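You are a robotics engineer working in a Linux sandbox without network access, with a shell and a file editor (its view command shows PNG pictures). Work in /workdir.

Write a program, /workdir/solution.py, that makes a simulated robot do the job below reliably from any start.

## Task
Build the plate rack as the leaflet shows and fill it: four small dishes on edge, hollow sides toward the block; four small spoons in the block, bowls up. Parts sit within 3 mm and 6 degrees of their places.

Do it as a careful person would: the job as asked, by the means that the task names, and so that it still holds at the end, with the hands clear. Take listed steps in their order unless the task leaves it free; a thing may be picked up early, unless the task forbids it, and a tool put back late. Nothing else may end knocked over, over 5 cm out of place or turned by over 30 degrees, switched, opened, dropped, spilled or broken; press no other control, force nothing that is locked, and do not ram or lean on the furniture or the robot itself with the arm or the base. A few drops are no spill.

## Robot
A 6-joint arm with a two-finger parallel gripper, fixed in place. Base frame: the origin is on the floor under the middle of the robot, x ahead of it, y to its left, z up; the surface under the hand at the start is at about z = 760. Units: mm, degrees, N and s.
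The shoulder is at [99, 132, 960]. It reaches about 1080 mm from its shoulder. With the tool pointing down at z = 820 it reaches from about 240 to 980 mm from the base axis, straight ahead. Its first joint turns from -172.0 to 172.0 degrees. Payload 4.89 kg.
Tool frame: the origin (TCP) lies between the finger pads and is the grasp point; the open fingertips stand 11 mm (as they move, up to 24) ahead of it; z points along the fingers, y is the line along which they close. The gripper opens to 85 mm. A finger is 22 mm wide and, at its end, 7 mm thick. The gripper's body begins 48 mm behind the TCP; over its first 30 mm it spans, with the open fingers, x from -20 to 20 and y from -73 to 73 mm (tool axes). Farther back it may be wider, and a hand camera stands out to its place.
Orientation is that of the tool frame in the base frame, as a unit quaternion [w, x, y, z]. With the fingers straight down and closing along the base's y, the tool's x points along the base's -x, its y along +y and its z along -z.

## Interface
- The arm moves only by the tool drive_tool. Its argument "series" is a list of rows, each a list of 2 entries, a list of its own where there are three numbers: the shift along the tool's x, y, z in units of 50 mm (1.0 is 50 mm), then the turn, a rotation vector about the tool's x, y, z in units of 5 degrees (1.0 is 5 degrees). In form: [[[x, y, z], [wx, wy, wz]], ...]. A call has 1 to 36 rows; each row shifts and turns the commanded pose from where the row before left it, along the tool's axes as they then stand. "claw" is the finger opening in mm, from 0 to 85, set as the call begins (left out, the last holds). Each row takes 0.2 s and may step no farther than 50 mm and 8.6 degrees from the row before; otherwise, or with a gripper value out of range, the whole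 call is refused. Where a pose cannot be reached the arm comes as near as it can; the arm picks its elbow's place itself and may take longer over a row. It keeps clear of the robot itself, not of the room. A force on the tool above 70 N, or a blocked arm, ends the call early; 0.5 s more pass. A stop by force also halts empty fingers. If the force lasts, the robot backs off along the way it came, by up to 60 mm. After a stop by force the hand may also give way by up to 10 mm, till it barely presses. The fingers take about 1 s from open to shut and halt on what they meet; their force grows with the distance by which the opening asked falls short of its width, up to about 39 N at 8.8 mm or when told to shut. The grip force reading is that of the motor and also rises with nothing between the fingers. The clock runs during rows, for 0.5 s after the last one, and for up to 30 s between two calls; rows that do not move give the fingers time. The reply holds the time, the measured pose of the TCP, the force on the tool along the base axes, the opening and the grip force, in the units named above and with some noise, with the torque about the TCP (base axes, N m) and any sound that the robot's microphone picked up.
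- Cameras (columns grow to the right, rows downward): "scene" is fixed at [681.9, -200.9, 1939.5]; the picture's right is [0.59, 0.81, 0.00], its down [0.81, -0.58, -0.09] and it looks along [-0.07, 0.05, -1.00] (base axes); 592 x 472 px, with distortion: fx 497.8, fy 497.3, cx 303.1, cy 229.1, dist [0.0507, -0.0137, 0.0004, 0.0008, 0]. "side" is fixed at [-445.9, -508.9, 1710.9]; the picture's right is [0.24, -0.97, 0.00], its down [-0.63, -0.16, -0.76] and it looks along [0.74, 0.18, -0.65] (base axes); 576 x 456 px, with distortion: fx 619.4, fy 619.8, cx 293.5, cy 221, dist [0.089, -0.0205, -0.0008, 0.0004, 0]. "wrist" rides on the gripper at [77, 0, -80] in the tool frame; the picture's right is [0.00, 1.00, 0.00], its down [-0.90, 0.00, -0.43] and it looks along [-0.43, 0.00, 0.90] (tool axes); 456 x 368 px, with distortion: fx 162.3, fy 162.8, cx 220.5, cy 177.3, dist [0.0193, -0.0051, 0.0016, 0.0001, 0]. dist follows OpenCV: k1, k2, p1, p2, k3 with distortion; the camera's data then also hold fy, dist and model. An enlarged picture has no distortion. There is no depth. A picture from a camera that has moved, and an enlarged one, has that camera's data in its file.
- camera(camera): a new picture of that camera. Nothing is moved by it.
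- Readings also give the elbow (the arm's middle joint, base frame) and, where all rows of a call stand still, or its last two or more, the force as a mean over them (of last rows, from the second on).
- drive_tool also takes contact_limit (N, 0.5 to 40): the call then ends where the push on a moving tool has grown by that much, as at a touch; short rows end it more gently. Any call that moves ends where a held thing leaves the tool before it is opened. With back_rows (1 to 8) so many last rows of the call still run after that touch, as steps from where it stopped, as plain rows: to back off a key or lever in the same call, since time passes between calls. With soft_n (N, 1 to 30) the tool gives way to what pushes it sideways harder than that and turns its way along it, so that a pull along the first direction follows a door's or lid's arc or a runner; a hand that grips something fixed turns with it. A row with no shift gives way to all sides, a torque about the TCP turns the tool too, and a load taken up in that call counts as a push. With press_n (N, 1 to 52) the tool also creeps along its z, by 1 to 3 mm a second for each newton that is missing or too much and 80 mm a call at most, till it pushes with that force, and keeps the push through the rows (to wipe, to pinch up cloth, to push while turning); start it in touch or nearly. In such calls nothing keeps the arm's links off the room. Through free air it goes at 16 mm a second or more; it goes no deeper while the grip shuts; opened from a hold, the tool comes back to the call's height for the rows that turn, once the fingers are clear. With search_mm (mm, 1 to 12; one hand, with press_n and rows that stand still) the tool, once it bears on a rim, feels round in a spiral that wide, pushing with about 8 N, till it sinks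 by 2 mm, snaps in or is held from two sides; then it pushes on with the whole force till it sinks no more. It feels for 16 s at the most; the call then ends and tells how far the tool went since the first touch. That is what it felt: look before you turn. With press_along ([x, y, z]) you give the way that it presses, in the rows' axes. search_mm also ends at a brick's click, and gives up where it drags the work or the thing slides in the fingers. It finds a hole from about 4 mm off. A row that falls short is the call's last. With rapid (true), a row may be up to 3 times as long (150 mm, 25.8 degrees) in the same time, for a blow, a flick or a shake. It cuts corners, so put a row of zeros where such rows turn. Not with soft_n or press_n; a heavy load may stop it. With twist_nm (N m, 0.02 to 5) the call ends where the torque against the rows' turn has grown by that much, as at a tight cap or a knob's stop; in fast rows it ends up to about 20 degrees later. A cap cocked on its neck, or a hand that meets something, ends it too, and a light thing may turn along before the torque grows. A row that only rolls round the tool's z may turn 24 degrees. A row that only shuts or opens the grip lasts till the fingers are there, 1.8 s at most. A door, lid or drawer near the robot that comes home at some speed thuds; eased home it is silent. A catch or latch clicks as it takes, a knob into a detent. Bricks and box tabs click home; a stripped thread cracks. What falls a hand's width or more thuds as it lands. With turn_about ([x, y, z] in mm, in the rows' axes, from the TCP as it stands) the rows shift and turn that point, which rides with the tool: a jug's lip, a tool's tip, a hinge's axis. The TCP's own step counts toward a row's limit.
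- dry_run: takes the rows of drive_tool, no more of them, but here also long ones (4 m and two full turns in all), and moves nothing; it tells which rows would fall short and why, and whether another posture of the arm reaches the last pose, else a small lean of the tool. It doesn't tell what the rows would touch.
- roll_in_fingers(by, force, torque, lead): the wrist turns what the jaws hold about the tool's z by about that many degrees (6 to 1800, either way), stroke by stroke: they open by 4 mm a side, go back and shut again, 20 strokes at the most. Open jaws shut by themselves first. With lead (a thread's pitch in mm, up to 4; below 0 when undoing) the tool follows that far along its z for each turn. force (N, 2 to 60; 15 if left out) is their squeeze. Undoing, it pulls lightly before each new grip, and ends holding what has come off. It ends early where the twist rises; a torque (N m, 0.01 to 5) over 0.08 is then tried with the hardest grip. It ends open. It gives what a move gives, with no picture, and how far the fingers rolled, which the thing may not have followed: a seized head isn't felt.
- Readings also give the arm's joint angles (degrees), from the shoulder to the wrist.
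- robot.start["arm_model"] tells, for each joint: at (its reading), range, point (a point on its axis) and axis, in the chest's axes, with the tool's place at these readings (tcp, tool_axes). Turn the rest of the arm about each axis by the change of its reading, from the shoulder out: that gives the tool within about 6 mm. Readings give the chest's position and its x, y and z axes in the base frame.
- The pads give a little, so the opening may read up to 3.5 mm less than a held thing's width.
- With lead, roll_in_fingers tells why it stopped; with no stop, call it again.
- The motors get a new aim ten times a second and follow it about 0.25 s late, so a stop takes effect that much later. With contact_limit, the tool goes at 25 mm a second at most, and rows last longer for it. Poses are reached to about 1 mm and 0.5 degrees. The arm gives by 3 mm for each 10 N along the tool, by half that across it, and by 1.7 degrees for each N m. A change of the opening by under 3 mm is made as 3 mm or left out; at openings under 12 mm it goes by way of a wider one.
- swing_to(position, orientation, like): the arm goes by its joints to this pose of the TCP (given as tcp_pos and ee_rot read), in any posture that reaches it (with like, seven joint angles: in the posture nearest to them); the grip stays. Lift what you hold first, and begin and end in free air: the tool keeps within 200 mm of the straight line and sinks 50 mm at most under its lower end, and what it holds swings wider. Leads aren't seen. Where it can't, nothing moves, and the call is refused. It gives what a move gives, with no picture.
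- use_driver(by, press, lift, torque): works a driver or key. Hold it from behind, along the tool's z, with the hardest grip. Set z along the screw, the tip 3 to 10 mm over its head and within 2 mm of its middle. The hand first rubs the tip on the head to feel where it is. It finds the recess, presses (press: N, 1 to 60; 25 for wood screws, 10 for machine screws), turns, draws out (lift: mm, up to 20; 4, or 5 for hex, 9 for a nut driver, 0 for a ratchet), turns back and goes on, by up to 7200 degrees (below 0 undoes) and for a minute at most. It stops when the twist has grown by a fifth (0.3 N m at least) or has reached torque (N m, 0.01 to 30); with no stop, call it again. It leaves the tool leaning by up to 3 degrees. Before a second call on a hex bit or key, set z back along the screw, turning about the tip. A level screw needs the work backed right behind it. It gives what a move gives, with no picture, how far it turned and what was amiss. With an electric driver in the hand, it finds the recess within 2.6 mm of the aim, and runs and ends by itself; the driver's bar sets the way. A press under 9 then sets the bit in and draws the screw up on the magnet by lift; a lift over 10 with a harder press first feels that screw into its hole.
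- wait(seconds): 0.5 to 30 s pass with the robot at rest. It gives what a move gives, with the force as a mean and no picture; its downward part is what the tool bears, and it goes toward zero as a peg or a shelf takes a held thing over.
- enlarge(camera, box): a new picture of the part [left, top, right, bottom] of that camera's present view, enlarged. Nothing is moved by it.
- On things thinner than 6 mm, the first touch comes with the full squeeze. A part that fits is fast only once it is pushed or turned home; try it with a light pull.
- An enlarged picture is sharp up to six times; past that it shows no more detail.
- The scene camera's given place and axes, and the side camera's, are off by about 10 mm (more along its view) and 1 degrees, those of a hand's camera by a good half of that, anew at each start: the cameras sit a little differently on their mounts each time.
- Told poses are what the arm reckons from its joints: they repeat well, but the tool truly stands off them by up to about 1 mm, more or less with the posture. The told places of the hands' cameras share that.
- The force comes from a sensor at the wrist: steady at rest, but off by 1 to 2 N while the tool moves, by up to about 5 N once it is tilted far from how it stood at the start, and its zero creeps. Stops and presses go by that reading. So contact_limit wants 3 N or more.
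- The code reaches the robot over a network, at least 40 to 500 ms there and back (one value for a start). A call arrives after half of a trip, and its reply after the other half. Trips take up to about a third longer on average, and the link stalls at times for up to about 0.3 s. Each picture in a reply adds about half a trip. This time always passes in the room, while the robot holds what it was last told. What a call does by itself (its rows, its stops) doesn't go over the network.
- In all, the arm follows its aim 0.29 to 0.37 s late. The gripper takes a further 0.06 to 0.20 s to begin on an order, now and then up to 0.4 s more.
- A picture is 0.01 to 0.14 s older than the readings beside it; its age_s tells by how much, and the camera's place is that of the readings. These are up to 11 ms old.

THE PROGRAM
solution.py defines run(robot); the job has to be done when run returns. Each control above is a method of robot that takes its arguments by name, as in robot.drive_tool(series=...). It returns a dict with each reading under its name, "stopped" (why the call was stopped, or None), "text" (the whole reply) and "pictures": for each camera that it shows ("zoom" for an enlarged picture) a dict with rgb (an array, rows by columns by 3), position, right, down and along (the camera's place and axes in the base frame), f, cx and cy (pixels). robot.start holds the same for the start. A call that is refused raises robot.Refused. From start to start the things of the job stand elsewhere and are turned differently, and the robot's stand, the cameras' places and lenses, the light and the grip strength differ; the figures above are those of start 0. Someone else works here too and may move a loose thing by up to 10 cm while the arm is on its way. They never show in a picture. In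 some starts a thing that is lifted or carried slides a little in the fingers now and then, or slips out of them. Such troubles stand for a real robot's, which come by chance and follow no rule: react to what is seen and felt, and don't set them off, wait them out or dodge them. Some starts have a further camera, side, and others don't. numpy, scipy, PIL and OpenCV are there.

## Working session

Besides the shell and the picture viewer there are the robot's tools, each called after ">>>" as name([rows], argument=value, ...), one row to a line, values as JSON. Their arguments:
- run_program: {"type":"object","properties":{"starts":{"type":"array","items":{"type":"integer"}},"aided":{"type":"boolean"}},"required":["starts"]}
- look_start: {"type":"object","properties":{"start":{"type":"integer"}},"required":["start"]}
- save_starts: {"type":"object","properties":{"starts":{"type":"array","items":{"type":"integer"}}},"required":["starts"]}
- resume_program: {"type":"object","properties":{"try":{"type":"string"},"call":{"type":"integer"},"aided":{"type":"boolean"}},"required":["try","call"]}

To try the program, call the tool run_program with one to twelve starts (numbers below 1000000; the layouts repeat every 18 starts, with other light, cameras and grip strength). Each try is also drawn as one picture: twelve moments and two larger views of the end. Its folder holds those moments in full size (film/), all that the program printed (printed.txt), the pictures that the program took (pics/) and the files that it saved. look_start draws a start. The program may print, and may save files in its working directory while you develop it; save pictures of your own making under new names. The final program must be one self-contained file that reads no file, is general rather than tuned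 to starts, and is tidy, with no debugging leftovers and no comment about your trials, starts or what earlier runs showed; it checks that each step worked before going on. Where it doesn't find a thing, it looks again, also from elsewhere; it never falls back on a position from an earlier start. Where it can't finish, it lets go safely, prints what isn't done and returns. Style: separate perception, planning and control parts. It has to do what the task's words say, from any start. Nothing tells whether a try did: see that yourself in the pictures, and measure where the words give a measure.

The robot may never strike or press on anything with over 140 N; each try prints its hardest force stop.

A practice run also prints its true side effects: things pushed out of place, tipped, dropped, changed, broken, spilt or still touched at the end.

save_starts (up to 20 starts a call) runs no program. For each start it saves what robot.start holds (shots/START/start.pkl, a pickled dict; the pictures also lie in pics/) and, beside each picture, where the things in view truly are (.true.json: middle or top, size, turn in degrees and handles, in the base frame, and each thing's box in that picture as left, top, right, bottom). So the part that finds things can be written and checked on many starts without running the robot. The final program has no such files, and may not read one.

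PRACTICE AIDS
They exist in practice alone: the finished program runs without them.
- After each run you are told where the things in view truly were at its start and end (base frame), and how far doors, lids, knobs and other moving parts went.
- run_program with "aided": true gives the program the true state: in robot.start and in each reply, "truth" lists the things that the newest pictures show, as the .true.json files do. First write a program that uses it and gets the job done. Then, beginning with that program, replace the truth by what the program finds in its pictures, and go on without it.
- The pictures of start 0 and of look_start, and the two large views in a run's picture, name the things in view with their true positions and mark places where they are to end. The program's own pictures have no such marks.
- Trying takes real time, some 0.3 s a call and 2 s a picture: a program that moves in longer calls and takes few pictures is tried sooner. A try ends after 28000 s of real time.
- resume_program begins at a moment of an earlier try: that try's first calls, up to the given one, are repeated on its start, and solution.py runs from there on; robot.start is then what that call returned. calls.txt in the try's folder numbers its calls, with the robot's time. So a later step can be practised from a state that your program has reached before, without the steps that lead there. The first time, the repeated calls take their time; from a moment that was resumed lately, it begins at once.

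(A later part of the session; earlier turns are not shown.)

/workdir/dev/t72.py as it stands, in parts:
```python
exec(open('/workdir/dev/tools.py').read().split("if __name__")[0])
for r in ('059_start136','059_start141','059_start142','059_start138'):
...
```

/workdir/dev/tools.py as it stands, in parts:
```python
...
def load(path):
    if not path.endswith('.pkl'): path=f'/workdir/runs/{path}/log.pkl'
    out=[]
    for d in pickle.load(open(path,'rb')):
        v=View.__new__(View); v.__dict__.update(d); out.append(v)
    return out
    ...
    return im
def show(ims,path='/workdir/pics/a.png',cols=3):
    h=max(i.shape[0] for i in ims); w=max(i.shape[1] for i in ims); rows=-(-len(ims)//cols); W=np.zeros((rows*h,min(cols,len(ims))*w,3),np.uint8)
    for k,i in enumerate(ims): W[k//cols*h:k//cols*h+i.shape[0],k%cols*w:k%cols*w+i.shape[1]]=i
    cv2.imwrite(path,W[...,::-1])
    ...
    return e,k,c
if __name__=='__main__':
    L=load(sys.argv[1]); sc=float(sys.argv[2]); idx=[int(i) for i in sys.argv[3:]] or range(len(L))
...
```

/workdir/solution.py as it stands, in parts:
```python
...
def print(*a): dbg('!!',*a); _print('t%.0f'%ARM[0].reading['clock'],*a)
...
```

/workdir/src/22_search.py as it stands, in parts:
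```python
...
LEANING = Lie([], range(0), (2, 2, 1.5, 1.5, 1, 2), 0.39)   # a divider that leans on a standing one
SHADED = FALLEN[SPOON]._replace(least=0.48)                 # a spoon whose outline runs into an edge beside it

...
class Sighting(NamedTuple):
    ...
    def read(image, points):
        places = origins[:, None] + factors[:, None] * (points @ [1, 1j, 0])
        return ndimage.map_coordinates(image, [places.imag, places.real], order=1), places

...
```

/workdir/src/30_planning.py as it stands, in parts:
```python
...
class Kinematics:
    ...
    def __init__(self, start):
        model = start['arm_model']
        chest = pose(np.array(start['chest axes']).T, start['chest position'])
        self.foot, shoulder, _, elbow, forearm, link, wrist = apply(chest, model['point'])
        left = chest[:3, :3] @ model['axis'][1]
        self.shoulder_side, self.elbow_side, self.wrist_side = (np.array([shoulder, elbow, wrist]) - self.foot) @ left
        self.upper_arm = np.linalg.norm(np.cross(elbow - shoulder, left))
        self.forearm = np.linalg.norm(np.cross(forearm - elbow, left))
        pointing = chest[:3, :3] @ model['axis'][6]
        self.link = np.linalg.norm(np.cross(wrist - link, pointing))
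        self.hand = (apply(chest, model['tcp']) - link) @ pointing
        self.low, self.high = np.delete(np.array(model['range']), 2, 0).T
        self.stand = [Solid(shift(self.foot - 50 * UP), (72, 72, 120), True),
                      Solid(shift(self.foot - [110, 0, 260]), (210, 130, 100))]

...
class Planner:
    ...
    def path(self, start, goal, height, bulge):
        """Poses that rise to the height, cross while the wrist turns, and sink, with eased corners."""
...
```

```bash
cd /workdir; sed -i 's/_replace(least=0.48) /_replace(least=0.47) /' src/22_search.py; cat src/[0-9]*.py > solution.py; python -c "
import ast,solution;s=open('solution.py').read();ast.parse(s);print(max(map(len,s.splitlines())),len(s.splitlines()))"; grep -n "open(\|pickle\|truth\|dbg\|TODO\|np.load\|imwrite\|wedged" solution.py; diff /tmp/final_v57.py solution.py; cp solution.py /tmp/final_v58.py; rm -rf /tmp/src_v58; cp -r src /tmp/src_v58
```

```text
120 2127
633a634
> SHADED = FALLEN[SPOON]._replace(least=0.47)                 # a spoon whose outline runs into an edge beside it
1094a1096,1099
>     def misses(self, thing):
>         """How many grasps close to it came to nothing."""
>         return sum(apart(tool, thing.pose)[0] < 85 for tool in self.failed_grasps)
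> 
1097c1102,1106
<         return self.doubts(thing) + sum(apart(tool, thing.pose)[0] < 85 for tool in self.failed_grasps) // 3
---
>         return self.doubts(thing) + self.misses(thing) // 3
> 
>     def stranded(self, thing):
>         """Tells whether it is a spoon that was missed on the bare table, where a board's edge may be in the way."""
>         return thing.kind is SPOON and SPOON.lowest(thing.pose) < self.table + BOARD / 2 and self.misses(thing) > 0
1318a1328
>         stranded = where is self.thing.pose and self.bench.stranded(self.thing)
1320c1330
<             if direct and grasp.rough:
---
>             if direct and grasp.rough or stranded and not grasp.rough:
1353,1358c1363,1365
<     def drags(self, opening):
<         """Ways to draw an overturned dish along the table and out over its front edge, well aside from the robot.
< 
<         Each is the tool's pose on the dish's floor, and the motions from there.  It has to come free early on.
<         """
<         front, where, solids = self.bench.front, self.thing.pose, self.others + self.bench.sockets()
---
>     def dish_tracks(self):
>         """An overturned dish goes along the table and out over its front edge, well aside from the robot."""
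>         front, where = self.bench.front, self.thing.pose
1360d1366
<         top, bulk = frame(apply(where, -DISH_HEIGHT * UP), -UP, front[:3, 1]), moved_balls(where, DISH.balls)
1363c1369,1385
<             motions = lines([np.eye(4), along, shift((RIM / 2 - y) * front[:3, 1]) @ along], 6, 1)
---
>             if abs(goal - robot) > 300:
>                 yield (frame(apply(where, -DISH_HEIGHT * UP), -UP, front[:3, 1]),
>                        lines([np.eye(4), along, shift((RIM / 2 - y) * front[:3, 1]) @ along], 6, 1))
> 
>     def spoon_tracks(self):
>         """A spoon goes sideways by its bowl, away from the board on which the nearest part was laid out."""
>         where = self.thing.pose
>         board = min((thing.pose for thing in self.bench.vacated), key=lambda other: apart(other, where)[0])
>         across = unit(np.cross(UP, where[:3, 0]))
>         motion = shift(np.copysign(20, (where - board)[:3, 3] @ across) * across)
>         if self.bench.inset(apply(motion, self.thing.points)).min() > 10:
>             yield frame(apply(where, BOWL[0]), -UP, across), lines([np.eye(4), motion], 1.5, 1)
> 
>     def drags(self, opening):
>         """Ways to draw the thing over the table, on which it comes free early on: the tool's pose, and its motions."""
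>         bulk, solids = moved_balls(self.thing.pose, self.kind.balls), self.others + self.bench.sockets()
>         for top, motions in self.dish_tracks() if self.kind is DISH else self.spoon_tracks():
1365c1387
<             for spin in (0, 180, 90, -90) if free and abs(goal - robot) > 300 else ():
---
>             for spin in (0, 180, 90, -90) if free else ():
1635a1658,1659
>         if upset is SPOON and bench.lacks(SPOON):
>             bench.admit(find(around_spot, SPOON, SHADED, bench.table, 12, bench.known()))
1912a1937,1938
>                 if bench.stranded(thing) and bench.misses(thing) % 3 == 1:
>                     self.draw_out(thing, 0)
1916c1942
<                 if thing.overturned and self.draw_out(thing):
---
>                 if thing.overturned and self.draw_out(thing, 20):
1924,1925c1950,1951
<     def draw_out(self, dish, opening=20):
<         """Draws an overturned dish to where a finger can get under its brim; tells whether there was a way."""
---
>     def draw_out(self, thing, opening):
>         """Draws a thing with the fingertips to where they can get round it; tells whether there was a way."""
1927c1953
<         for tool, motions in itertools.islice(GraspPlanner(self.pilot.kinematics, self.bench, dish).drags(opening), 8):
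---
>         for tool, motions in itertools.islice(GraspPlanner(self.pilot.kinematics, self.bench, thing).drags(opening), 8):
1934,1936c1960,1962
<                 dish.pose = motions[-1] @ dish.pose
<                 self.spot = dish.pose[:3, 3]
<                 if not self.scout.inspect(dish):
---
>                 thing.pose = motions[-1] @ thing.pose
>                 self.spot = thing.pose[:3, 3]
>                 if not self.scout.inspect(thing):
```

>>> run_program(starts=[195,196,197,198,199,200,201,202,203,204,205,206])

```text
start 195: the program ran to its end; ended at 1645 s after 988 calls; force stops 0; side effects: none; picture: runs/072_start195/film.png
truly, at the start (base frame, mm): plate rack base middle [629.0, -259.0, 776.0], turned -136.0 degrees; wire divider middle [500.0, -420.0, 833.0], turned -135.0 degrees; wire divider middle [477.0, -442.0, 833.0], turned -135.0 degrees; wire divider middle [454.0, -465.0, 833.0], turned -135.0 degrees; wire divider middle [432.0, -487.0, 833.0], turned -135.0 degrees; wire divider middle [409.0, -510.0, 833.0], turned -135.0 degrees; small steel dish middle [907.0, 74.0, 777.0], turned 45.0 degrees; small steel dish middle [789.0, -44.0, 777.0], turned 45.0 degrees; small steel dish middle [1071.0, -59.0, 777.0], turned -24.0 degrees; small steel dish middle [907.0, -161.0, 777.0], turned 45.0 degrees; spoon block middle [373.0, -373.0, 798.0], turned -45.0 degrees; small steel spoon middle [354.0, -499.0, 778.0], turned -135.0 degrees; small steel spoon middle [331.0, -522.0, 778.0], turned -135.0 degrees; small steel spoon middle [308.0, -545.0, 778.0], turned -135.0 degrees; small steel spoon middle [286.0, -567.0, 778.0], turned -135.0 degrees; small blue board middle [385.0, -477.0, 771.0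], turned -135.0 degrees
truly, at the end (base frame, mm): plate rack base middle [629.0, -259.0, 776.0], turned -136.0 degrees; wire divider middle [722.0, -171.0, 831.0], turned -136.0 degrees; wire divider middle [700.0, -191.0, 831.0], turned -136.0 degrees; wire divider middle [678.0, -212.0, 831.0], turned -136.0 degrees; wire divider middle [656.0, -232.0, 831.0], turned -136.0 degrees; wire divider middle [630.0, -257.0, 831.0], turned -136.0 degrees; small steel dish middle [689.0, -198.0, 849.0], turned -42.0 degrees; small steel dish middle [647.0, -241.0, 849.0], turned -47.0 degrees; small steel dish middle [711.0, -178.0, 849.0], turned -57.0 degrees; small steel dish middle [670.0, -221.0, 849.0], turned -45.0 degrees; spoon block middle [564.0, -321.0, 810.0], turned 44.0 degrees; small steel spoon middle [597.0, -356.0, 864.0], turned -136.0 degrees; small steel spoon middle [577.0, -334.0, 864.0], turned -136.0 degrees; small steel spoon middle [556.0, -312.0, 864.0], turned -136.0 degrees; small steel spoon middle [533.0, -287.0, 864.0], turned -137.0 degrees; plate rack leaflet middle [732.0, -449.0, 893.0], turned -135.0 degrees

start 196: the program ran to its end; ended at 1598 s after 1051 calls; force stops 0; side effects: none; picture: runs/072_start196/film.png
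truly, at the start (base frame, mm): plate rack base middle [625.0, -333.0, 776.0], turned -134.0 degrees; wire divider middle [500.0, -490.0, 833.0], turned -135.0 degrees; wire divider middle [477.0, -513.0, 833.0], turned -135.0 degrees; wire divider middle [454.0, -536.0, 833.0], turned -135.0 degrees; wire divider middle [432.0, -558.0, 833.0], turned -135.0 degrees; wire divider middle [409.0, -581.0, 833.0], turned -135.0 degrees; small steel dish middle [928.0, 6.0, 777.0], turned 37.0 degrees; small steel dish middle [795.0, -94.0, 777.0], turned 37.0 degrees; small steel dish middle [1028.0, -126.0, 777.0], turned 37.0 degrees; small steel dish middle [954.0, -294.0, 775.0], turned -147.0 degrees; spoon block middle [373.0, -443.0, 798.0], turned -45.0 degrees; small steel spoon middle [353.0, -570.0, 778.0], turned -135.0 degrees; small steel spoon middle [331.0, -593.0, 778.0], turned -135.0 degrees; small steel spoon middle [308.0, -615.0, 778.0], turned -135.0 degrees; small steel spoon middle [286.0, -638.0, 778.0], turned -135.0 degrees; plate rack leaflet middle [732.0, -520.0, 893.0], turned -135.0 degrees
truly, at the end (base frame, mm): plate rack base middle [625.0, -333.0, 776.0], turned -134.0 degrees; wire divider middle [715.0, -241.0, 831.0], turned -134.0 degrees; wire divider middle [694.0, -263.0, 831.0], turned -134.0 degrees; wire divider middle [673.0, -284.0, 831.0], turned -134.0 degrees; wire divider middle [652.0, -306.0, 831.0], turned -134.0 degrees; wire divider middle [629.0, -329.0, 831.0], turned -135.0 degrees; small steel dish middle [707.0, -250.0, 850.0], turned -42.0 degrees; small steel dish middle [644.0, -316.0, 849.0], turned -45.0 degrees; small steel dish middle [685.0, -271.0, 849.0], turned -47.0 degrees; small steel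 dish middle [664.0, -293.0, 849.0], turned 137.0 degrees; spoon block middle [562.0, -397.0, 810.0], turned 46.0 degrees; small steel spoon middle [597.0, -430.0, 864.0], turned -134.0 degrees; small steel spoon middle [574.0, -408.0, 864.0], turned -134.0 degrees; small steel spoon middle [554.0, -389.0, 864.0], turned -134.0 degrees; small steel spoon middle [533.0, -368.0, 864.0], turned -135.0 degrees; plate rack leaflet middle [732.0, -520.0, 893.0], turned -135.0 degrees

start 197: the program ran to its end; ended at 3832 s after 2529 calls; force stops 0; side effects: none; picture: runs/072_start197/film.png
truly, at the start (base frame, mm): plate rack base middle [538.0, -295.0, 776.0], turned -133.0 degrees; wire divider middle [394.0, -455.0, 833.0], turned -135.0 degrees; wire divider middle [371.0, -478.0, 833.0], turned -135.0 degrees; wire divider middle [348.0, -500.0, 833.0], turned -135.0 degrees; wire divider middle [326.0, -523.0, 833.0], turned -135.0 degrees; wire divider middle [303.0, -545.0, 833.0], turned -135.0 degrees; small steel dish middle [799.0, 35.0, 777.0], turned 46.0 degrees; small steel dish middle [685.0, -85.0, 777.0], turned 46.0 degrees; small steel dish middle [1003.0, -38.0, 776.0], turned -98.0 degrees; small steel dish middle [805.0, -199.0, 777.0], turned 46.0 degrees; spoon block middle [267.0, -408.0, 798.0], turned -45.0 degrees; small steel spoon middle [248.0, -535.0, 778.0], turned -135.0 degrees; small steel spoon middle [225.0, -557.0, 778.0], turned -135.0 degrees; small steel spoon middle [202.0, -580.0, 778.0], turned -135.0 degrees; small steel spoon middle [180.0, -603.0, 778.0], turned -135.0 degrees; plate rack leaflet middle [632.0, -482.0, 893.0], turned -135.0 degrees
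truly, at the end (base frame, mm): plate rack base middle [529.0, -292.0, 776.0], turned -135.0 degrees; wire divider middle [599.0, -223.0, 831.0], turned 45.0 degrees; wire divider middle [620.0, -202.0, 831.0], turned -135.0 degrees; wire divider middle [578.0, -244.0, 831.0], turned -135.0 degrees; wire divider middle [556.0, -265.0, 831.0], turned -135.0 degrees; wire divider middle [532.0, -288.0, 831.0], turned 45.0 degrees; small steel dish middle [590.0, -230.0, 849.0], turned -42.0 degrees; small steel dish middle [547.0, -272.0, 849.0], turned -46.0 degrees; small steel dish middle [610.0, -209.0, 849.0], turned 135.0 degrees; small steel dish middle [567.0, -251.0, 850.0], turned -30.0 degrees; spoon block middle [465.0, -355.0, 810.0], turned 45.0 degrees; small steel spoon middle [499.0, -389.0, 864.0], turned -135.0 degrees; small steel spoon middle [457.0, -346.0, 864.0], turned -135.0 degrees; small steel spoon middle [478.0, -368.0, 864.0], turned -135.0 degrees; small steel spoon middle [436.0, -325.0, 864.0], turned -136.0 degrees; plate rack leaflet middle [632.0, -482.0, 893.0], turned -135.0 degrees
Divider: the arm was stopped: stopped in row 22: the held thing left the tool; the commanded pose is now the measured one.
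Divider: it does not come up.
Divider: the arm was stopped: stopped in row 11: the held thing left the tool; the commanded pose is now the measured one.
Divider: the base has moved.
Divider: it is not seen to sit well in the fingers.
Divider: the fingers met something beside it.
Dish: it is not in the fingers as it should be.
Dish: it is not in the fingers as it should be.
Dish: it is not in the fingers as it should be.
Spoon: the arm was stopped: stopped in row 7: the held thing left the tool; the commanded pose is now the measured one.

start 198: the program ran to its end; ended at 1574 s after 943 calls; force stops 0; side effects: none; picture: runs/072_start198/film.png
truly, at the start (base frame, mm): plate rack base middle [606.0, -216.0, 776.0], turned -131.0 degrees; wire divider middle [464.0, -384.0, 833.0], turned -135.0 degrees; wire divider middle [442.0, -407.0, 833.0], turned -135.0 degrees; wire divider middle [419.0, -429.0, 833.0], turned -135.0 degrees; wire divider middle [396.0, -452.0, 833.0], turned -135.0 degrees; wire divider middle [374.0, -475.0, 833.0], turned -135.0 degrees; small steel dish middle [868.0, 112.0, 777.0], turned 47.0 degrees; small steel dish middle [755.0, -10.0, 777.0], turned 47.0 degrees; small steel dish middle [1042.0, 26.0, 777.0], turned 57.0 degrees; small steel dish middle [877.0, -122.0, 777.0], turned 47.0 degrees; spoon block middle [386.0, -321.0, 798.0], turned -48.0 degrees; small steel spoon middle [318.0, -464.0, 778.0], turned -135.0 degrees; small steel spoon middle [296.0, -487.0, 778.0], turned -135.0 degrees; small steel spoon middle [273.0, -509.0, 778.0], turned -135.0 degrees; small steel spoon middle [250.0, -532.0, 778.0], turned -135.0 degrees; plate rack leaflet middle [696.0, -413.0, 893.0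], turned -135.0 degrees
truly, at the end (base frame, mm): plate rack base middle [606.0, -216.0, 776.0], turned -132.0 degrees; wire divider middle [691.0, -120.0, 831.0], turned -132.0 degrees; wire divider middle [671.0, -143.0, 831.0], turned -132.0 degrees; wire divider middle [652.0, -165.0, 831.0], turned -132.0 degrees; wire divider middle [632.0, -187.0, 831.0], turned -132.0 degrees; wire divider middle [608.0, -214.0, 831.0], turned -132.0 degrees; small steel dish middle [661.0, -151.0, 849.0], turned -37.0 degrees; small steel dish middle [623.0, -197.0, 849.0], turned -42.0 degrees; small steel dish middle [683.0, -130.0, 849.0], turned -41.0 degrees; small steel dish middle [643.0, -175.0, 849.0], turned -39.0 degrees; spoon block middle [547.0, -283.0, 810.0], turned 48.0 degrees; small steel spoon middle [582.0, -315.0, 864.0], turned -131.0 degrees; small steel spoon middle [559.0, -294.0, 864.0], turned -132.0 degrees; small steel spoon middle [535.0, -273.0, 864.0], turned -132.0 degrees; small steel spoon middle [516.0, -255.0, 864.0], turned -132.0 degrees; plate rack leaflet middle [696.0, -413.0, 893.0], turned -135.0 degrees

start 199: the program ran to its end; ended at 4299 s after 3183 calls; force stops 0; side effects: rack plate on the floor; picture: runs/072_start199/film.png
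truly, at the start (base frame, mm): plate rack base middle [533.0, -216.0, 776.0], turned -138.0 degrees; wire divider middle [394.0, -384.0, 833.0], turned -135.0 degrees; wire divider middle [371.0, -407.0, 833.0], turned -135.0 degrees; wire divider middle [348.0, -429.0, 833.0], turned -135.0 degrees; wire divider middle [326.0, -452.0, 833.0], turned -135.0 degrees; wire divider middle [303.0, -475.0, 833.0], turned -135.0 degrees; small steel dish middle [800.0, 118.0, 777.0], turned 54.0 degrees; small steel dish middle [702.0, -15.0, 777.0], turned 54.0 degrees; small steel dish middle [995.0, 7.0, 777.0], turned 132.0 degrees; small steel dish middle [836.0, -114.0, 777.0], turned 54.0 degrees; spoon block middle [267.0, -337.0, 798.0], turned -45.0 degrees; small steel spoon middle [248.0, -464.0, 778.0], turned -135.0 degrees; small steel spoon middle [225.0, -487.0, 778.0], turned -135.0 degrees; small steel spoon middle [202.0, -509.0, 778.0], turned -135.0 degrees; small steel spoon middle [180.0, -532.0, 778.0], turned -135.0 degrees; large blue board middle [818.0, 2.0, 764.0], turned -126.0 degrees
truly, at the end (base frame, mm): plate rack base middle [533.0, -216.0, 776.0], turned -138.0 degrees; wire divider middle [627.0, -133.0, 831.0], turned -139.0 degrees; wire divider middle [607.0, -151.0, 831.0], turned -138.0 degrees; wire divider middle [585.0, -171.0, 831.0], turned -138.0 degrees; wire divider middle [562.0, -191.0, 831.0], turned -138.0 degrees; wire divider middle [537.0, -213.0, 831.0], turned -138.0 degrees; small steel dish middle [657.0, 351.0, 9.0], turned 20.0 degrees; small steel dish middle [553.0, -199.0, 849.0], turned -44.0 degrees; small steel dish middle [599.0, -160.0, 849.0], turned -1.0 degrees; small steel dish middle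 [575.0, -178.0, 849.0], turned -25.0 degrees; spoon block middle [466.0, -275.0, 810.0], turned 42.0 degrees; small steel spoon middle [248.0, -464.0, 778.0], turned -135.0 degrees; small steel spoon middle [225.0, -487.0, 778.0], turned -135.0 degrees; small steel spoon middle [202.0, -509.0, 778.0], turned -135.0 degrees; small steel spoon middle [180.0, -532.0, 778.0], turned -135.0 degrees; plate rack leaflet middle [626.0, -413.0, 893.0], turned -135.0 degrees
Dish: it is not seen to sit well in the fingers.
Dish: it is not seen to sit well in the fingers.
Dish: it is not seen to sit well in the fingers.
Dish: it is not seen to sit well in the fingers.
Dish: none can be taken.
Dish: one is not where it was seen.
Dish: one is not where it was seen.
Dish: one is not where it was seen.
Dish: it is not in the fingers as it should be.
Dish: none can be taken.
Dish: one is not where it was seen.
Dish: one is not where it was seen.
Dish: it is not in the fingers as it should be.
Dish: one is not where it was seen.
Dish: one is not where it was seen.
Dish: one is not where it was seen.
Dish: one is not where it was seen.
Dish: one is not where it was seen.
Dish: one is not where it was seen.
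Not done, since a dish could not be set in. Not on the rack: 1 x dish, 4 x spoon.

start 200: the program ran to its end; ended at 1672 s after 1175 calls; force stops 0; side effects: none; picture: runs/072_start200/film.png
truly, at the start (base frame, mm): plate rack base middle [526.0, -202.0, 776.0], turned -144.0 degrees; wire divider middle [394.0, -384.0, 833.0], turned -135.0 degrees; wire divider middle [371.0, -407.0, 833.0], turned -135.0 degrees; wire divider middle [348.0, -429.0, 833.0], turned -135.0 degrees; wire divider middle [326.0, -452.0, 833.0], turned -135.0 degrees; wire divider middle [303.0, -475.0, 833.0], turned -135.0 degrees; small steel dish middle [800.0, 118.0, 777.0], turned 45.0 degrees; small steel dish middle [683.0, 0.0, 777.0], turned 45.0 degrees; small steel dish middle [1005.0, 10.0, 777.0], turned -126.0 degrees; small steel dish middle [859.0, -168.0, 777.0], turned 48.0 degrees; spoon block middle [267.0, -337.0, 798.0], turned -45.0 degrees; small steel spoon middle [248.0, -464.0, 778.0], turned -135.0 degrees; small steel spoon middle [225.0, -487.0, 778.0], turned -135.0 degrees; small steel spoon middle [202.0, -509.0, 778.0], turned -135.0 degrees; small steel spoon middle [180.0, -532.0, 778.0], turned -135.0 degrees
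truly, at the end (base frame, mm): plate rack base middle [523.0, -201.0, 776.0], turned -145.0 degrees; wire divider middle [627.0, -127.0, 831.0], turned -145.0 degrees; wire divider middle [603.0, -144.0, 831.0], turned 35.0 degrees; wire divider middle [578.0, -162.0, 831.0], turned -145.0 degrees; wire divider middle [554.0, -179.0, 831.0], turned -145.0 degrees; wire divider middle [527.0, -197.0, 831.0], turned -145.0 degrees; small steel dish middle [593.0, -151.0, 849.0], turned -53.0 degrees; small steel dish middle [543.0, -186.0, 849.0], turned -56.0 degrees; small steel dish middle [617.0, -134.0, 849.0], turned 126.0 degrees; small steel dish middle [568.0, -168.0, 849.0], turned -51.0 degrees; spoon block middle [449.0, -253.0, 810.0], turned 35.0 degrees; small steel spoon middle [477.0, -293.0, 864.0], turned -145.0 degrees; small steel spoon middle [459.0, -268.0, 864.0], turned -145.0 degrees; small steel spoon middle [442.0, -243.0, 864.0], turned -145.0 degrees; small steel spoon middle [424.0, -218.0, 864.0], turned -145.0 degrees; plate rack leaflet middle [617.0, -425.0, 893.0], turned -136.0 degrees
Divider: the arm was stopped: stopped in row 27: the held thing left the tool; the commanded pose is now the measured one.

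start 201: the program ran to its end; ended at 1377 s after 986 calls; force stops 0; side effects: none; picture: runs/072_start201/film.png
truly, at the start (base frame, mm): plate rack base middle [544.0, -233.0, 776.0], turned -135.0 degrees; wire divider middle [394.0, -384.0, 833.0], turned -135.0 degrees; wire divider middle [371.0, -407.0, 833.0], turned -135.0 degrees; wire divider middle [348.0, -429.0, 833.0], turned -135.0 degrees; wire divider middle [326.0, -452.0, 833.0], turned -135.0 degrees; wire divider middle [303.0, -475.0, 833.0], turned -135.0 degrees; small steel dish middle [811.0, 118.0, 777.0], turned 46.0 degrees; small steel dish middle [696.0, -1.0, 777.0], turned 46.0 degrees; small steel dish middle [986.0, -35.0, 777.0], turned -113.0 degrees; small steel dish middle [838.0, -145.0, 777.0], turned 53.0 degrees; spoon block middle [342.0, -253.0, 796.0], turned -66.0 degrees; small steel spoon middle [248.0, -464.0, 778.0], turned -135.0 degrees; small steel spoon middle [225.0, -487.0, 778.0], turned -135.0 degrees; small steel spoon middle [202.0, -509.0, 778.0], turned -135.0 degrees; small steel spoon middle [180.0, -532.0, 778.0], turned -135.0 degrees; plate rack leaflet middle [626.0, -413.0, 893.0], turned -135.0 degrees
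truly, at the end (base frame, mm): plate rack base middle [544.0, -233.0, 776.0], turned -135.0 degrees; wire divider middle [635.0, -143.0, 831.0], turned -135.0 degrees; wire divider middle [614.0, -164.0, 831.0], turned -135.0 degrees; wire divider middle [593.0, -185.0, 831.0], turned -135.0 degrees; wire divider middle [571.0, -206.0, 831.0], turned -135.0 degrees; wire divider middle [546.0, -232.0, 831.0], turned -135.0 degrees; small steel dish middle [605.0, -173.0, 849.0], turned -42.0 degrees; small steel dish middle [561.0, -214.0, 849.0], turned -41.0 degrees; small steel dish middle [626.0, -151.0, 849.0], turned 137.0 degrees; small steel dish middle [583.0, -193.0, 849.0], turned -38.0 degrees; spoon block middle [481.0, -296.0, 810.0], turned -135.0 degrees; small steel spoon middle [514.0, -332.0, 864.0], turned -135.0 degrees; small steel spoon middle [493.0, -309.0, 864.0], turned -135.0 degrees; small steel spoon middle [471.0, -286.0, 864.0], turned -135.0 degrees; small steel spoon middle [452.0, -267.0, 864.0], turned -135.0 degrees; plate rack leaflet middle [626.0, -413.0, 893.0], turned -135.0 degrees

start 202: the program ran to its end; ended at 3678 s after 2593 calls; force stops 0; side effects: none; picture: runs/072_start202/film.png
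truly, at the start (base frame, mm): plate rack base middle [651.0, -339.0, 776.0], turned -135.0 degrees; wire divider middle [500.0, -490.0, 833.0], turned -135.0 degrees; wire divider middle [477.0, -513.0, 833.0], turned -135.0 degrees; wire divider middle [454.0, -536.0, 833.0], turned -135.0 degrees; wire divider middle [432.0, -558.0, 833.0], turned -135.0 degrees; wire divider middle [409.0, -581.0, 833.0], turned -135.0 degrees; small steel dish middle [926.0, 21.0, 777.0], turned 43.0 degrees; small steel dish middle [804.0, -92.0, 777.0], turned 43.0 degrees; small steel dish middle [1085.0, -74.0, 777.0], turned -145.0 degrees; small steel dish middle [957.0, -231.0, 777.0], turned 52.0 degrees; spoon block middle [491.0, -296.0, 790.0], turned 101.0 degrees; small steel spoon middle [354.0, -570.0, 778.0], turned -135.0 degrees; small steel spoon middle [331.0, -593.0, 778.0], turned -135.0 degrees; small steel spoon middle [308.0, -615.0, 778.0], turned -135.0 degrees; small steel spoon middle [286.0, -638.0, 778.0], turned -135.0 degrees; small blue board middle [385.0, -548.0, 771.0], turned -135.0 degrees
truly, at the end (base frame, mm): plate rack base middle [651.0, -340.0, 776.0], turned -135.0 degrees; wire divider middle [738.0, -254.0, 831.0], turned -135.0 degrees; wire divider middle [717.0, -274.0, 831.0], turned -135.0 degrees; wire divider middle [696.0, -295.0, 831.0], turned -135.0 degrees; wire divider middle [676.0, -315.0, 831.0], turned -135.0 degrees; wire divider middle [655.0, -336.0, 831.0], turned -135.0 degrees; small steel dish middle [926.0, 21.0, 777.0], turned 43.0 degrees; small steel dish middle [804.0, -92.0, 777.0], turned 43.0 degrees; small steel dish middle [1085.0, -74.0, 777.0], turned -145.0 degrees; small steel dish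 middle [957.0, -231.0, 777.0], turned 52.0 degrees; spoon block middle [493.0, -257.0, 780.0], turned -86.0 degrees; small steel spoon middle [354.0, -570.0, 778.0], turned -135.0 degrees; small steel spoon middle [331.0, -593.0, 778.0], turned -135.0 degrees; small steel spoon middle [308.0, -615.0, 778.0], turned -135.0 degrees; small steel spoon middle [286.0, -638.0, 778.0], turned -135.0 degrees
Divider: it does not come up.
Block: the arm was stopped: stopped in row 5: the held thing left the tool; the commanded pose is now the measured one.
Block: none can be taken.
Block: none can be taken.
Block: none can be taken.
Block: none can be taken.
Block: none can be taken.
Block: none can be taken.
Block: none can be taken.
Block: none can be taken.
Block: none can be taken.
Block: none can be taken.
Block: none can be taken.
Block: none can be taken.
Block: none can be taken.
Block: none can be taken.
Not done, since a block could not be set in. Not on the rack: 1 x block, 4 x dish, 4 x spoon.

start 203: the program ran to its end; ended at 1661 s after 1089 calls; force stops 0; side effects: none; picture: runs/072_start203/film.png
truly, at the start (base frame, mm): plate rack base middle [644.0, -330.0, 776.0], turned -137.0 degrees; wire divider middle [500.0, -490.0, 833.0], turned -135.0 degrees; wire divider middle [477.0, -513.0, 833.0], turned -135.0 degrees; wire divider middle [454.0, -536.0, 833.0], turned -135.0 degrees; wire divider middle [432.0, -558.0, 833.0], turned -135.0 degrees; wire divider middle [409.0, -581.0, 833.0], turned -135.0 degrees; small steel dish middle [929.0, 10.0, 777.0], turned 46.0 degrees; small steel dish middle [814.0, -109.0, 777.0], turned 46.0 degrees; small steel dish middle [1048.0, -105.0, 777.0], turned 46.0 degrees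; small steel dish middle [985.0, -289.0, 776.0], turned -141.0 degrees; spoon block middle [381.0, -416.0, 798.0], turned 162.0 degrees; small steel spoon middle [354.0, -570.0, 778.0], turned -135.0 degrees; small steel spoon middle [331.0, -593.0, 778.0], turned -135.0 degrees; small steel spoon middle [308.0, -615.0, 778.0], turned -135.0 degrees; small steel spoon middle [286.0, -638.0, 778.0], turned -135.0 degrees
truly, at the end (base frame, mm): plate rack base middle [644.0, -330.0, 776.0], turned -137.0 degrees; wire divider middle [738.0, -243.0, 831.0], turned -137.0 degrees; wire divider middle [716.0, -264.0, 831.0], turned -137.0 degrees; wire divider middle [694.0, -284.0, 831.0], turned -137.0 degrees; wire divider middle [672.0, -304.0, 831.0], turned -137.0 degrees; wire divider middle [648.0, -326.0, 831.0], turned -138.0 degrees; small steel dish middle [705.0, -270.0, 849.0], turned -43.0 degrees; small steel dish middle [664.0, -314.0, 849.0], turned -42.0 degrees; small steel dish middle [728.0, -250.0, 849.0], turned -47.0 degrees; small steel dish middle [683.0, -291.0, 849.0], turned 135.0 degrees; spoon block middle [578.0, -391.0, 810.0], turned -138.0 degrees; small steel spoon middle [607.0, -424.0, 864.0], turned -138.0 degrees; small steel spoon middle [587.0, -400.0, 864.0], turned -138.0 degrees; small steel spoon middle [569.0, -382.0, 864.0], turned -138.0 degrees; small steel spoon middle [548.0, -359.0, 864.0], turned -139.0 degrees; plate rack leaflet middle [732.0, -520.0, 893.0], turned -135.0 degrees

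start 204: the program ran to its end; ended at 2621 s after 1855 calls; force stops 0; side effects: none; picture: runs/072_start204/film.png
truly, at the start (base frame, mm): plate rack base middle [509.0, -269.0, 776.0], turned -135.0 degrees; wire divider middle [358.0, -420.0, 833.0], turned -135.0 degrees; wire divider middle [336.0, -442.0, 833.0], turned -135.0 degrees; wire divider middle [313.0, -465.0, 833.0], turned -135.0 degrees; wire divider middle [290.0, -487.0, 833.0], turned -135.0 degrees; wire divider middle [268.0, -510.0, 833.0], turned -135.0 degrees; small steel dish middle [765.0, 74.0, 777.0], turned 45.0 degrees; small steel dish middle [648.0, -44.0, 777.0], turned 45.0 degrees; small steel dish middle [938.0, -47.0, 777.0], turned 80.0 degrees; small steel dish middle [798.0, -208.0, 777.0], turned -124.0 degrees; spoon block middle [344.0, -240.0, 790.0], turned 110.0 degrees; small steel spoon middle [212.0, -499.0, 778.0], turned -135.0 degrees; small steel spoon middle [190.0, -522.0, 778.0], turned -135.0 degrees; small steel spoon middle [167.0, -545.0, 778.0], turned -135.0 degrees; small steel spoon middle [144.0, -567.0, 778.0], turned -135.0 degrees; plate rack leaflet middle [590.0, -449.0, 893.0], turned -135.0 degrees
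truly, at the end (base frame, mm): plate rack base middle [509.0, -268.0, 776.0], turned -135.0 degrees; wire divider middle [600.0, -179.0, 831.0], turned -135.0 degrees; wire divider middle [579.0, -200.0, 831.0], turned -135.0 degrees; wire divider middle [557.0, -221.0, 831.0], turned -135.0 degrees; wire divider middle [536.0, -242.0, 831.0], turned -135.0 degrees; wire divider middle [510.0, -267.0, 831.0], turned -135.0 degrees; small steel dish middle [571.0, -211.0, 850.0], turned -44.0 degrees; small steel dish middle [527.0, -250.0, 849.0], turned -46.0 degrees; small steel dish middle [590.0, -185.0, 850.0], turned -43.0 degrees; small steel dish middle [547.0, -228.0, 849.0], turned 142.0 degrees; spoon block middle [445.0, -332.0, 810.0], turned 45.0 degrees; small steel spoon middle [479.0, -366.0, 864.0], turned -135.0 degrees; small steel spoon middle [413.0, -300.0, 864.0], turned -135.0 degrees; small steel spoon middle [435.0, -321.0, 864.0], turned -135.0 degrees; small steel spoon middle [457.0, -344.0, 864.0], turned -134.0 degrees; plate rack leaflet middle [592.0, -450.0, 893.0], turned -135.0 degrees
Divider: the arm was stopped: stopped in row 21: the held thing left the tool; the commanded pose is now the measured one.
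Dish: it is not in the fingers as it should be.
Dish: it is no longer where it was seen.
Spoon: the arm was stopped: stopped in row 20: the held thing left the tool; the commanded pose is now the measured one.
Spoon: the arm was stopped: stopped in row 27: the held thing left the tool; the commanded pose is now the measured one.

start 205: the program ran to its end; ended at 4452 s after 2616 calls; force stops 0; side effects: none; picture: runs/072_start205/film.png
truly, at the start (base frame, mm): plate rack base middle [580.0, -269.0, 776.0], turned -135.0 degrees; wire divider middle [429.0, -420.0, 833.0], turned -135.0 degrees; wire divider middle [406.0, -442.0, 833.0], turned -135.0 degrees; wire divider middle [384.0, -465.0, 833.0], turned -135.0 degrees; wire divider middle [361.0, -487.0, 833.0], turned -135.0 degrees; wire divider middle [338.0, -510.0, 833.0], turned -135.0 degrees; small steel dish middle [852.0, 81.0, 777.0], turned 40.0 degrees; small steel dish middle [724.0, -25.0, 777.0], turned 40.0 degrees; small steel dish middle [1025.0, -78.0, 777.0], turned -34.0 degrees; small steel dish middle [831.0, -153.0, 777.0], turned 40.0 degrees; spoon block middle [315.0, -332.0, 798.0], turned -64.0 degrees; small steel spoon middle [283.0, -499.0, 778.0], turned -135.0 degrees; small steel spoon middle [260.0, -522.0, 778.0], turned -135.0 degrees; small steel spoon middle [238.0, -545.0, 778.0], turned -135.0 degrees; small steel spoon middle [215.0, -567.0, 778.0], turned -135.0 degrees; small blue board middle [315.0, -477.0, 771.0], turned -135.0 degrees
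truly, at the end (base frame, mm): plate rack base middle [581.0, -268.0, 776.0], turned -135.0 degrees; wire divider middle [672.0, -178.0, 831.0], turned -135.0 degrees; wire divider middle [651.0, -199.0, 831.0], turned -135.0 degrees; wire divider middle [629.0, -221.0, 831.0], turned -135.0 degrees; wire divider middle [608.0, -242.0, 831.0], turned -135.0 degrees; wire divider middle [585.0, -265.0, 831.0], turned -135.0 degrees; small steel dish middle [623.0, -231.0, 850.0], turned -45.0 degrees; small steel dish middle [598.0, -248.0, 850.0], turned -46.0 degrees; small steel dish middle [643.0, -208.0, 849.0], turned -63.0 degrees; small steel dish middle [663.0, -185.0, 850.0], turned 138.0 degrees; spoon block middle [518.0, -332.0, 810.0], turned 45.0 degrees; small steel spoon middle [548.0, -363.0, 864.0], turned -135.0 degrees; small steel spoon middle [528.0, -341.0, 864.0], turned -135.0 degrees; small steel spoon middle [509.0, -323.0, 864.0], turned -135.0 degrees; small steel spoon middle [485.0, -299.0, 864.0], turned -135.0 degrees; plate rack leaflet middle [661.0, -449.0, 893.0], turned -135.0 degrees
Dish: it met something on its way in.
Dish: it is not seen to sit well in the fingers.
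Dish: the arm was stopped: stopped in row 32: the held thing left the tool; the commanded pose is now the measured one.
Dish: it is not seen to sit well in the fingers.
Dish: the fingers met something beside it.
Dish: it is not seen to sit well in the fingers.
Dish: the fingers met something beside it.
Dish: it is not seen to sit well in the fingers.
Dish: it is not in the fingers as it should be.
Dish: it is not seen to sit well in the fingers.
Dish: the fingers met something beside it.
Dish: it is not seen to sit well in the fingers.
Dish: it is not seen to sit well in the fingers.

start 206: the program ran to its end; ended at 1422 s after 995 calls; force stops 0; side effects: none; picture: runs/072_start206/film.png
truly, at the start (base frame, mm): plate rack base middle [615.0, -163.0, 776.0], turned -135.0 degrees; wire divider middle [464.0, -313.0, 833.0], turned -135.0 degrees; wire divider middle [442.0, -336.0, 833.0], turned -135.0 degrees; wire divider middle [419.0, -359.0, 833.0], turned -135.0 degrees; wire divider middle [396.0, -381.0, 833.0], turned -135.0 degrees; wire divider middle [374.0, -404.0, 833.0], turned -135.0 degrees; small steel dish middle [880.0, 183.0, 777.0], turned 45.0 degrees; small steel dish middle [762.0, 67.0, 777.0], turned 45.0 degrees; small steel dish middle [1053.0, 85.0, 777.0], turned 61.0 degrees; small steel dish middle [878.0, -51.0, 777.0], turned 45.0 degrees; spoon block middle [463.0, -136.0, 790.0], turned -38.0 degrees; small steel spoon middle [318.0, -393.0, 778.0], turned -135.0 degrees; small steel spoon middle [296.0, -416.0, 778.0], turned -135.0 degrees; small steel spoon middle [273.0, -438.0, 778.0], turned -135.0 degrees; small steel spoon middle [250.0, -461.0, 778.0], turned -135.0 degrees
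truly, at the end (base frame, mm): plate rack base middle [615.0, -163.0, 776.0], turned -135.0 degrees; wire divider middle [706.0, -72.0, 831.0], turned -135.0 degrees; wire divider middle [685.0, -94.0, 831.0], turned -135.0 degrees; wire divider middle [663.0, -115.0, 831.0], turned -135.0 degrees; wire divider middle [642.0, -136.0, 831.0], turned -135.0 degrees; wire divider middle [619.0, -159.0, 831.0], turned -135.0 degrees; small steel dish middle [676.0, -102.0, 849.0], turned -43.0 degrees; small steel dish middle [633.0, -145.0, 849.0], turned -46.0 degrees; small steel dish middle [696.0, -81.0, 849.0], turned -44.0 degrees; small steel dish middle [654.0, -123.0, 849.0], turned -43.0 degrees; spoon block middle [551.0, -226.0, 810.0], turned 45.0 degrees; small steel spoon middle [586.0, -260.0, 864.0], turned -135.0 degrees; small steel spoon middle [564.0, -239.0, 864.0], turned -136.0 degrees; small steel spoon middle [540.0, -215.0, 864.0], turned -135.0 degrees; small steel spoon middle [521.0, -196.0, 864.0], turned -135.0 degrees; plate rack leaflet middle [718.0, -324.0, 893.0], turned -135.0 degrees
```

```bash
cd /workdir; cat > /tmp/m2.py <<'EOF'
exec(open('/workdir/dev/tools.py').read().split("if __name__")[0])
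from PIL import Image
def near(run,spot,lo,zmax):
    out=[]
    for f in sorted(glob.glob(f'/workdir/runs/{run}/pics/*_zoom.json'),key=lambda f:int(os.path.basename(f).split('_')[0])):
        n=int(os.path.basename(f).split('_')[0]); p=json.load(open(f))
        if n<lo: continue
        pos=np.array(p['position']); al=np.array(p['along']); d=np.array(spot)-pos; q=np.array([d@p['right'],d@p['down']])/(d@al)*p['f']+[p['cx'],p['cy']]
        if d@al>0 and 0<q[0]<2*p['cx'] and 0<q[1]<2*p['cy'] and pos[2]<zmax: out.append(n)
    return out
def mont(run,ns,name):
    ims=[]
    for n in ns:
        im=np.array(Image.open(f'/workdir/runs/{run}/pics/{n}_zoom.png').convert('RGB')); s=400/im.shape[1]; im=cv2.resize(im,None,fx=s,fy=s,interpolation=cv2.INTER_AREA)
        cv2.putText(im,str(n),(3,16),0,.55,(255,255,0),1,cv2.LINE_AA); ims.append(im)
    show(ims,'/workdir/pics/'+name,cols=4)
a=near('072_start202',[493,-257,790],400,2000); print(a); mont('072_start202',a[:28:2][:12],'a.png')
ns=[n for n in sorted(int(os.path.basename(f).split('_')[0]) for f in glob.glob('/workdir/runs/072_start199/pics/*_zoom.png')) if 450<n<1400 and json.load(open(f'/workdir/runs/072_start199/pics/{n}_zoom.json'))['position'][2]<1200]
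print(ns)
EOF
python /tmp/m2.py
```

```text
[413, 431, 435, 440, 540, 607, 616, 620, 625, 635, 646, 650, 654, 684, 688, 692, 741, 745, 750, 793, 797, 801, 831, 835, 839, 888, 892, 896, 939, 943, 947, 977, 981, 985, 1033, 1038, 1042, 1085, 1089, 1093, 1122, 1126, 1130, 1179, 1183, 1187, 1230, 1234, 1238, 1268, 1272, 1276, 1324, 1328, 1332, 1375, 1379, 1383, 1413, 1417, 1421, 1469, 1473, 1477, 1520, 1524, 1528, 1557, 1562, 1566, 1614, 1618, 1622, 1665, 1669, 1673, 1702, 1706, 1710, 1759, 1763, 1767, 1809, 1813, 1817, 1847, 1851, 1855, 1903, 1907, 1911, 1954, 1958, 1962, 1991, 1995, 1999, 2048, 2052, 2056, 2098, 2102, 2106, 2136, 2140, 2144, 2192, 2196, 2200, 2243, 2247, 2251, 2280, 2284, 2288, 2337, 2341, 2345, 2387, 2391, 2395, 2425, 2429, 2433, 2481, 2485, 2489, 2531, 2535, 2539, 2569, 2573, 2577, 2625, 2629, 2633]
[458, 463, 467, 473, 477, 481, 486, 496, 500, 502, 516, 521, 525, 530, 535, 539, 544, 559, 564, 566, 591, 596, 600, 604, 609, 626, 647, 652, 656, 661, 723, 727, 731, 735, 739, 743, 747, 751, 757, 773, 777, 802, 806, 810, 815, 876, 880, 884, 888, 893, 897, 901, 905, 910, 930, 934, 936, 961, 966, 970, 974, 980, 994, 998, 1023, 1028, 1032, 1037, 1098, 1102, 1106, 1110, 1114, 1118, 1123, 1143, 1147, 1172, 1176, 1180, 1185, 1311, 1315, 1321, 1337, 1342, 1344, 1368, 1373, 1395, 1399]
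```

View /workdir/pics/a.png

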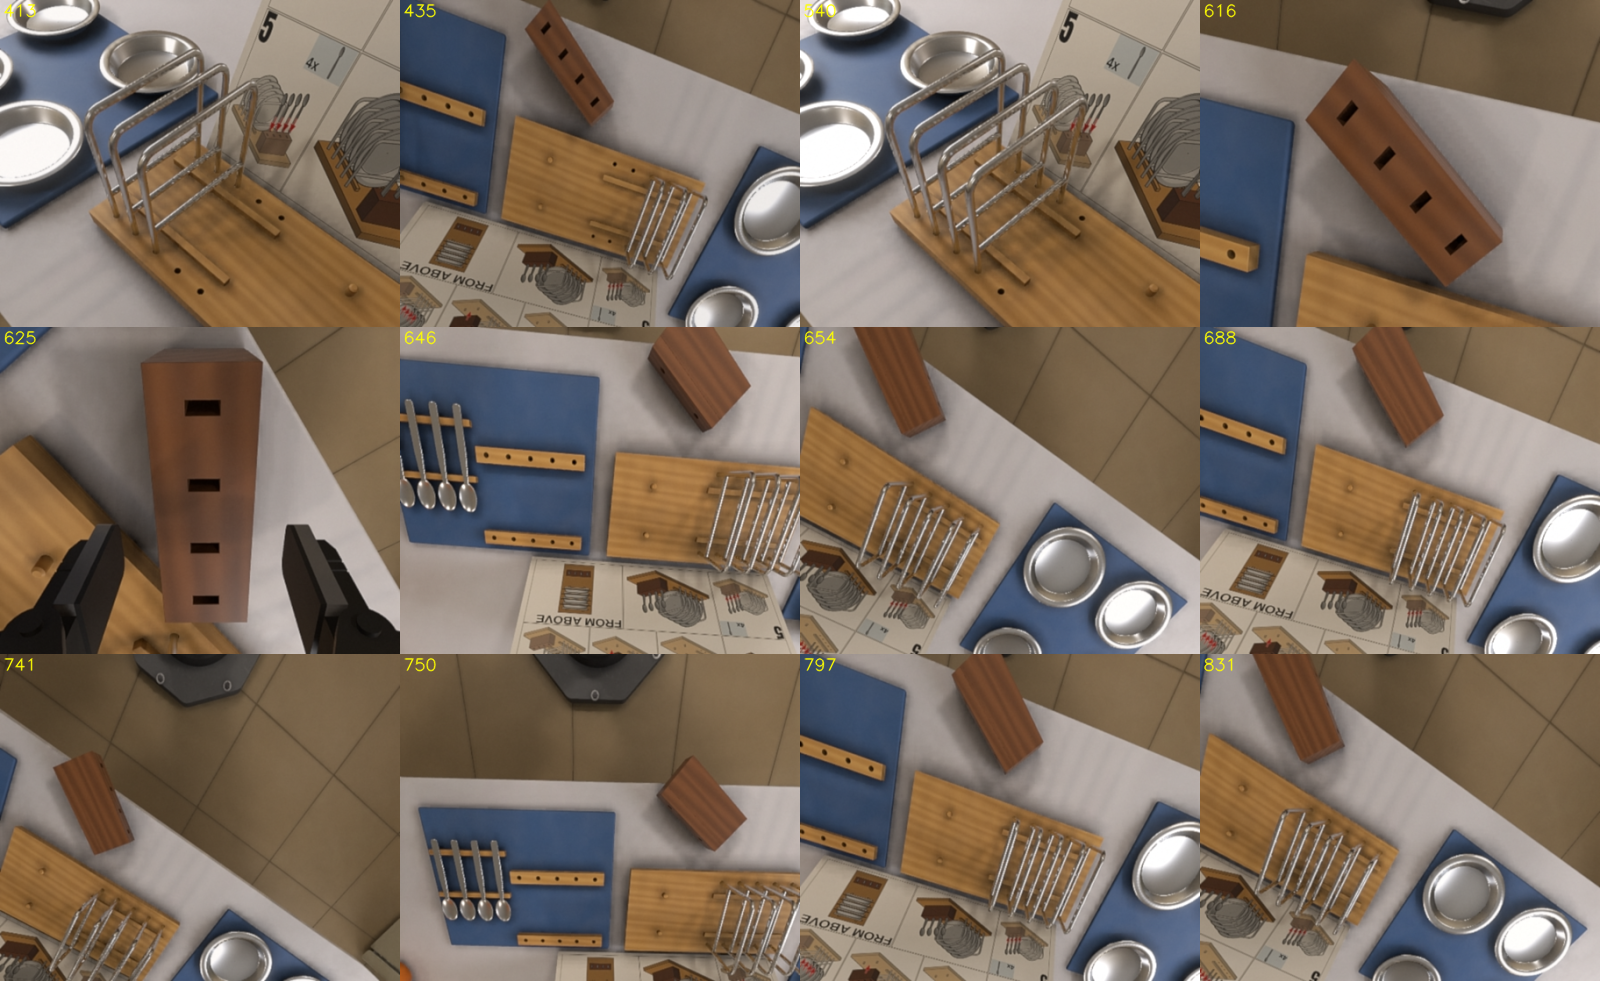

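View /workdir/runs/072_start199/film.png

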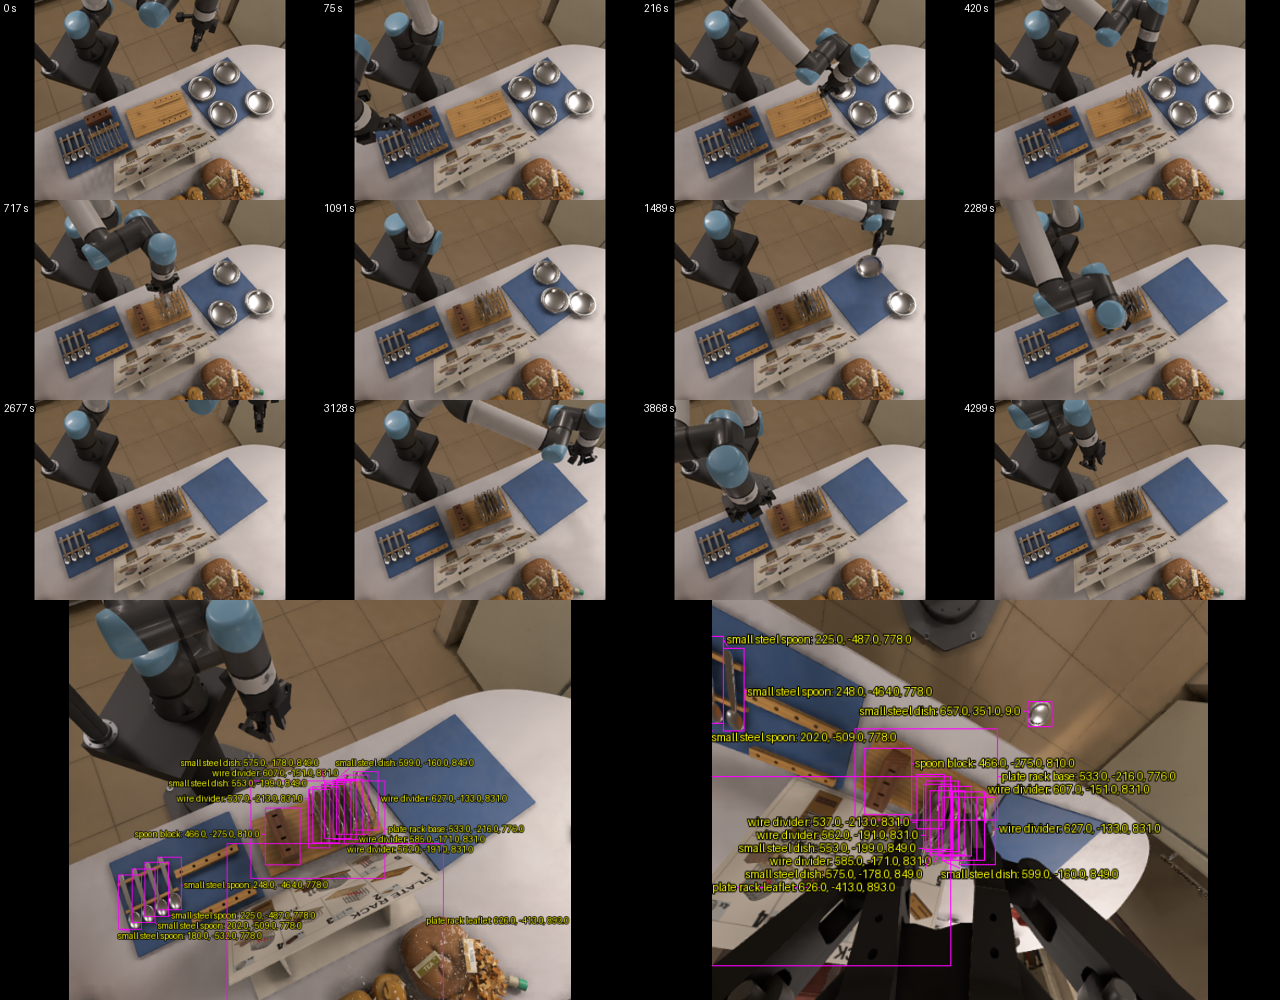

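```bash
cd /workdir; cmp solution.py /tmp/final_v58.py && echo same; sed -i '/^a=near/,$d' /tmp/m2.py; echo "mont('072_start199',[980,994,998,1023,1028,1032,1037,1123,1143,1147,1172,1176,1180,1185,1311,1321],'b.png')" >> /tmp/m2.py; python /tmp/m2.py
```

```text
same
```

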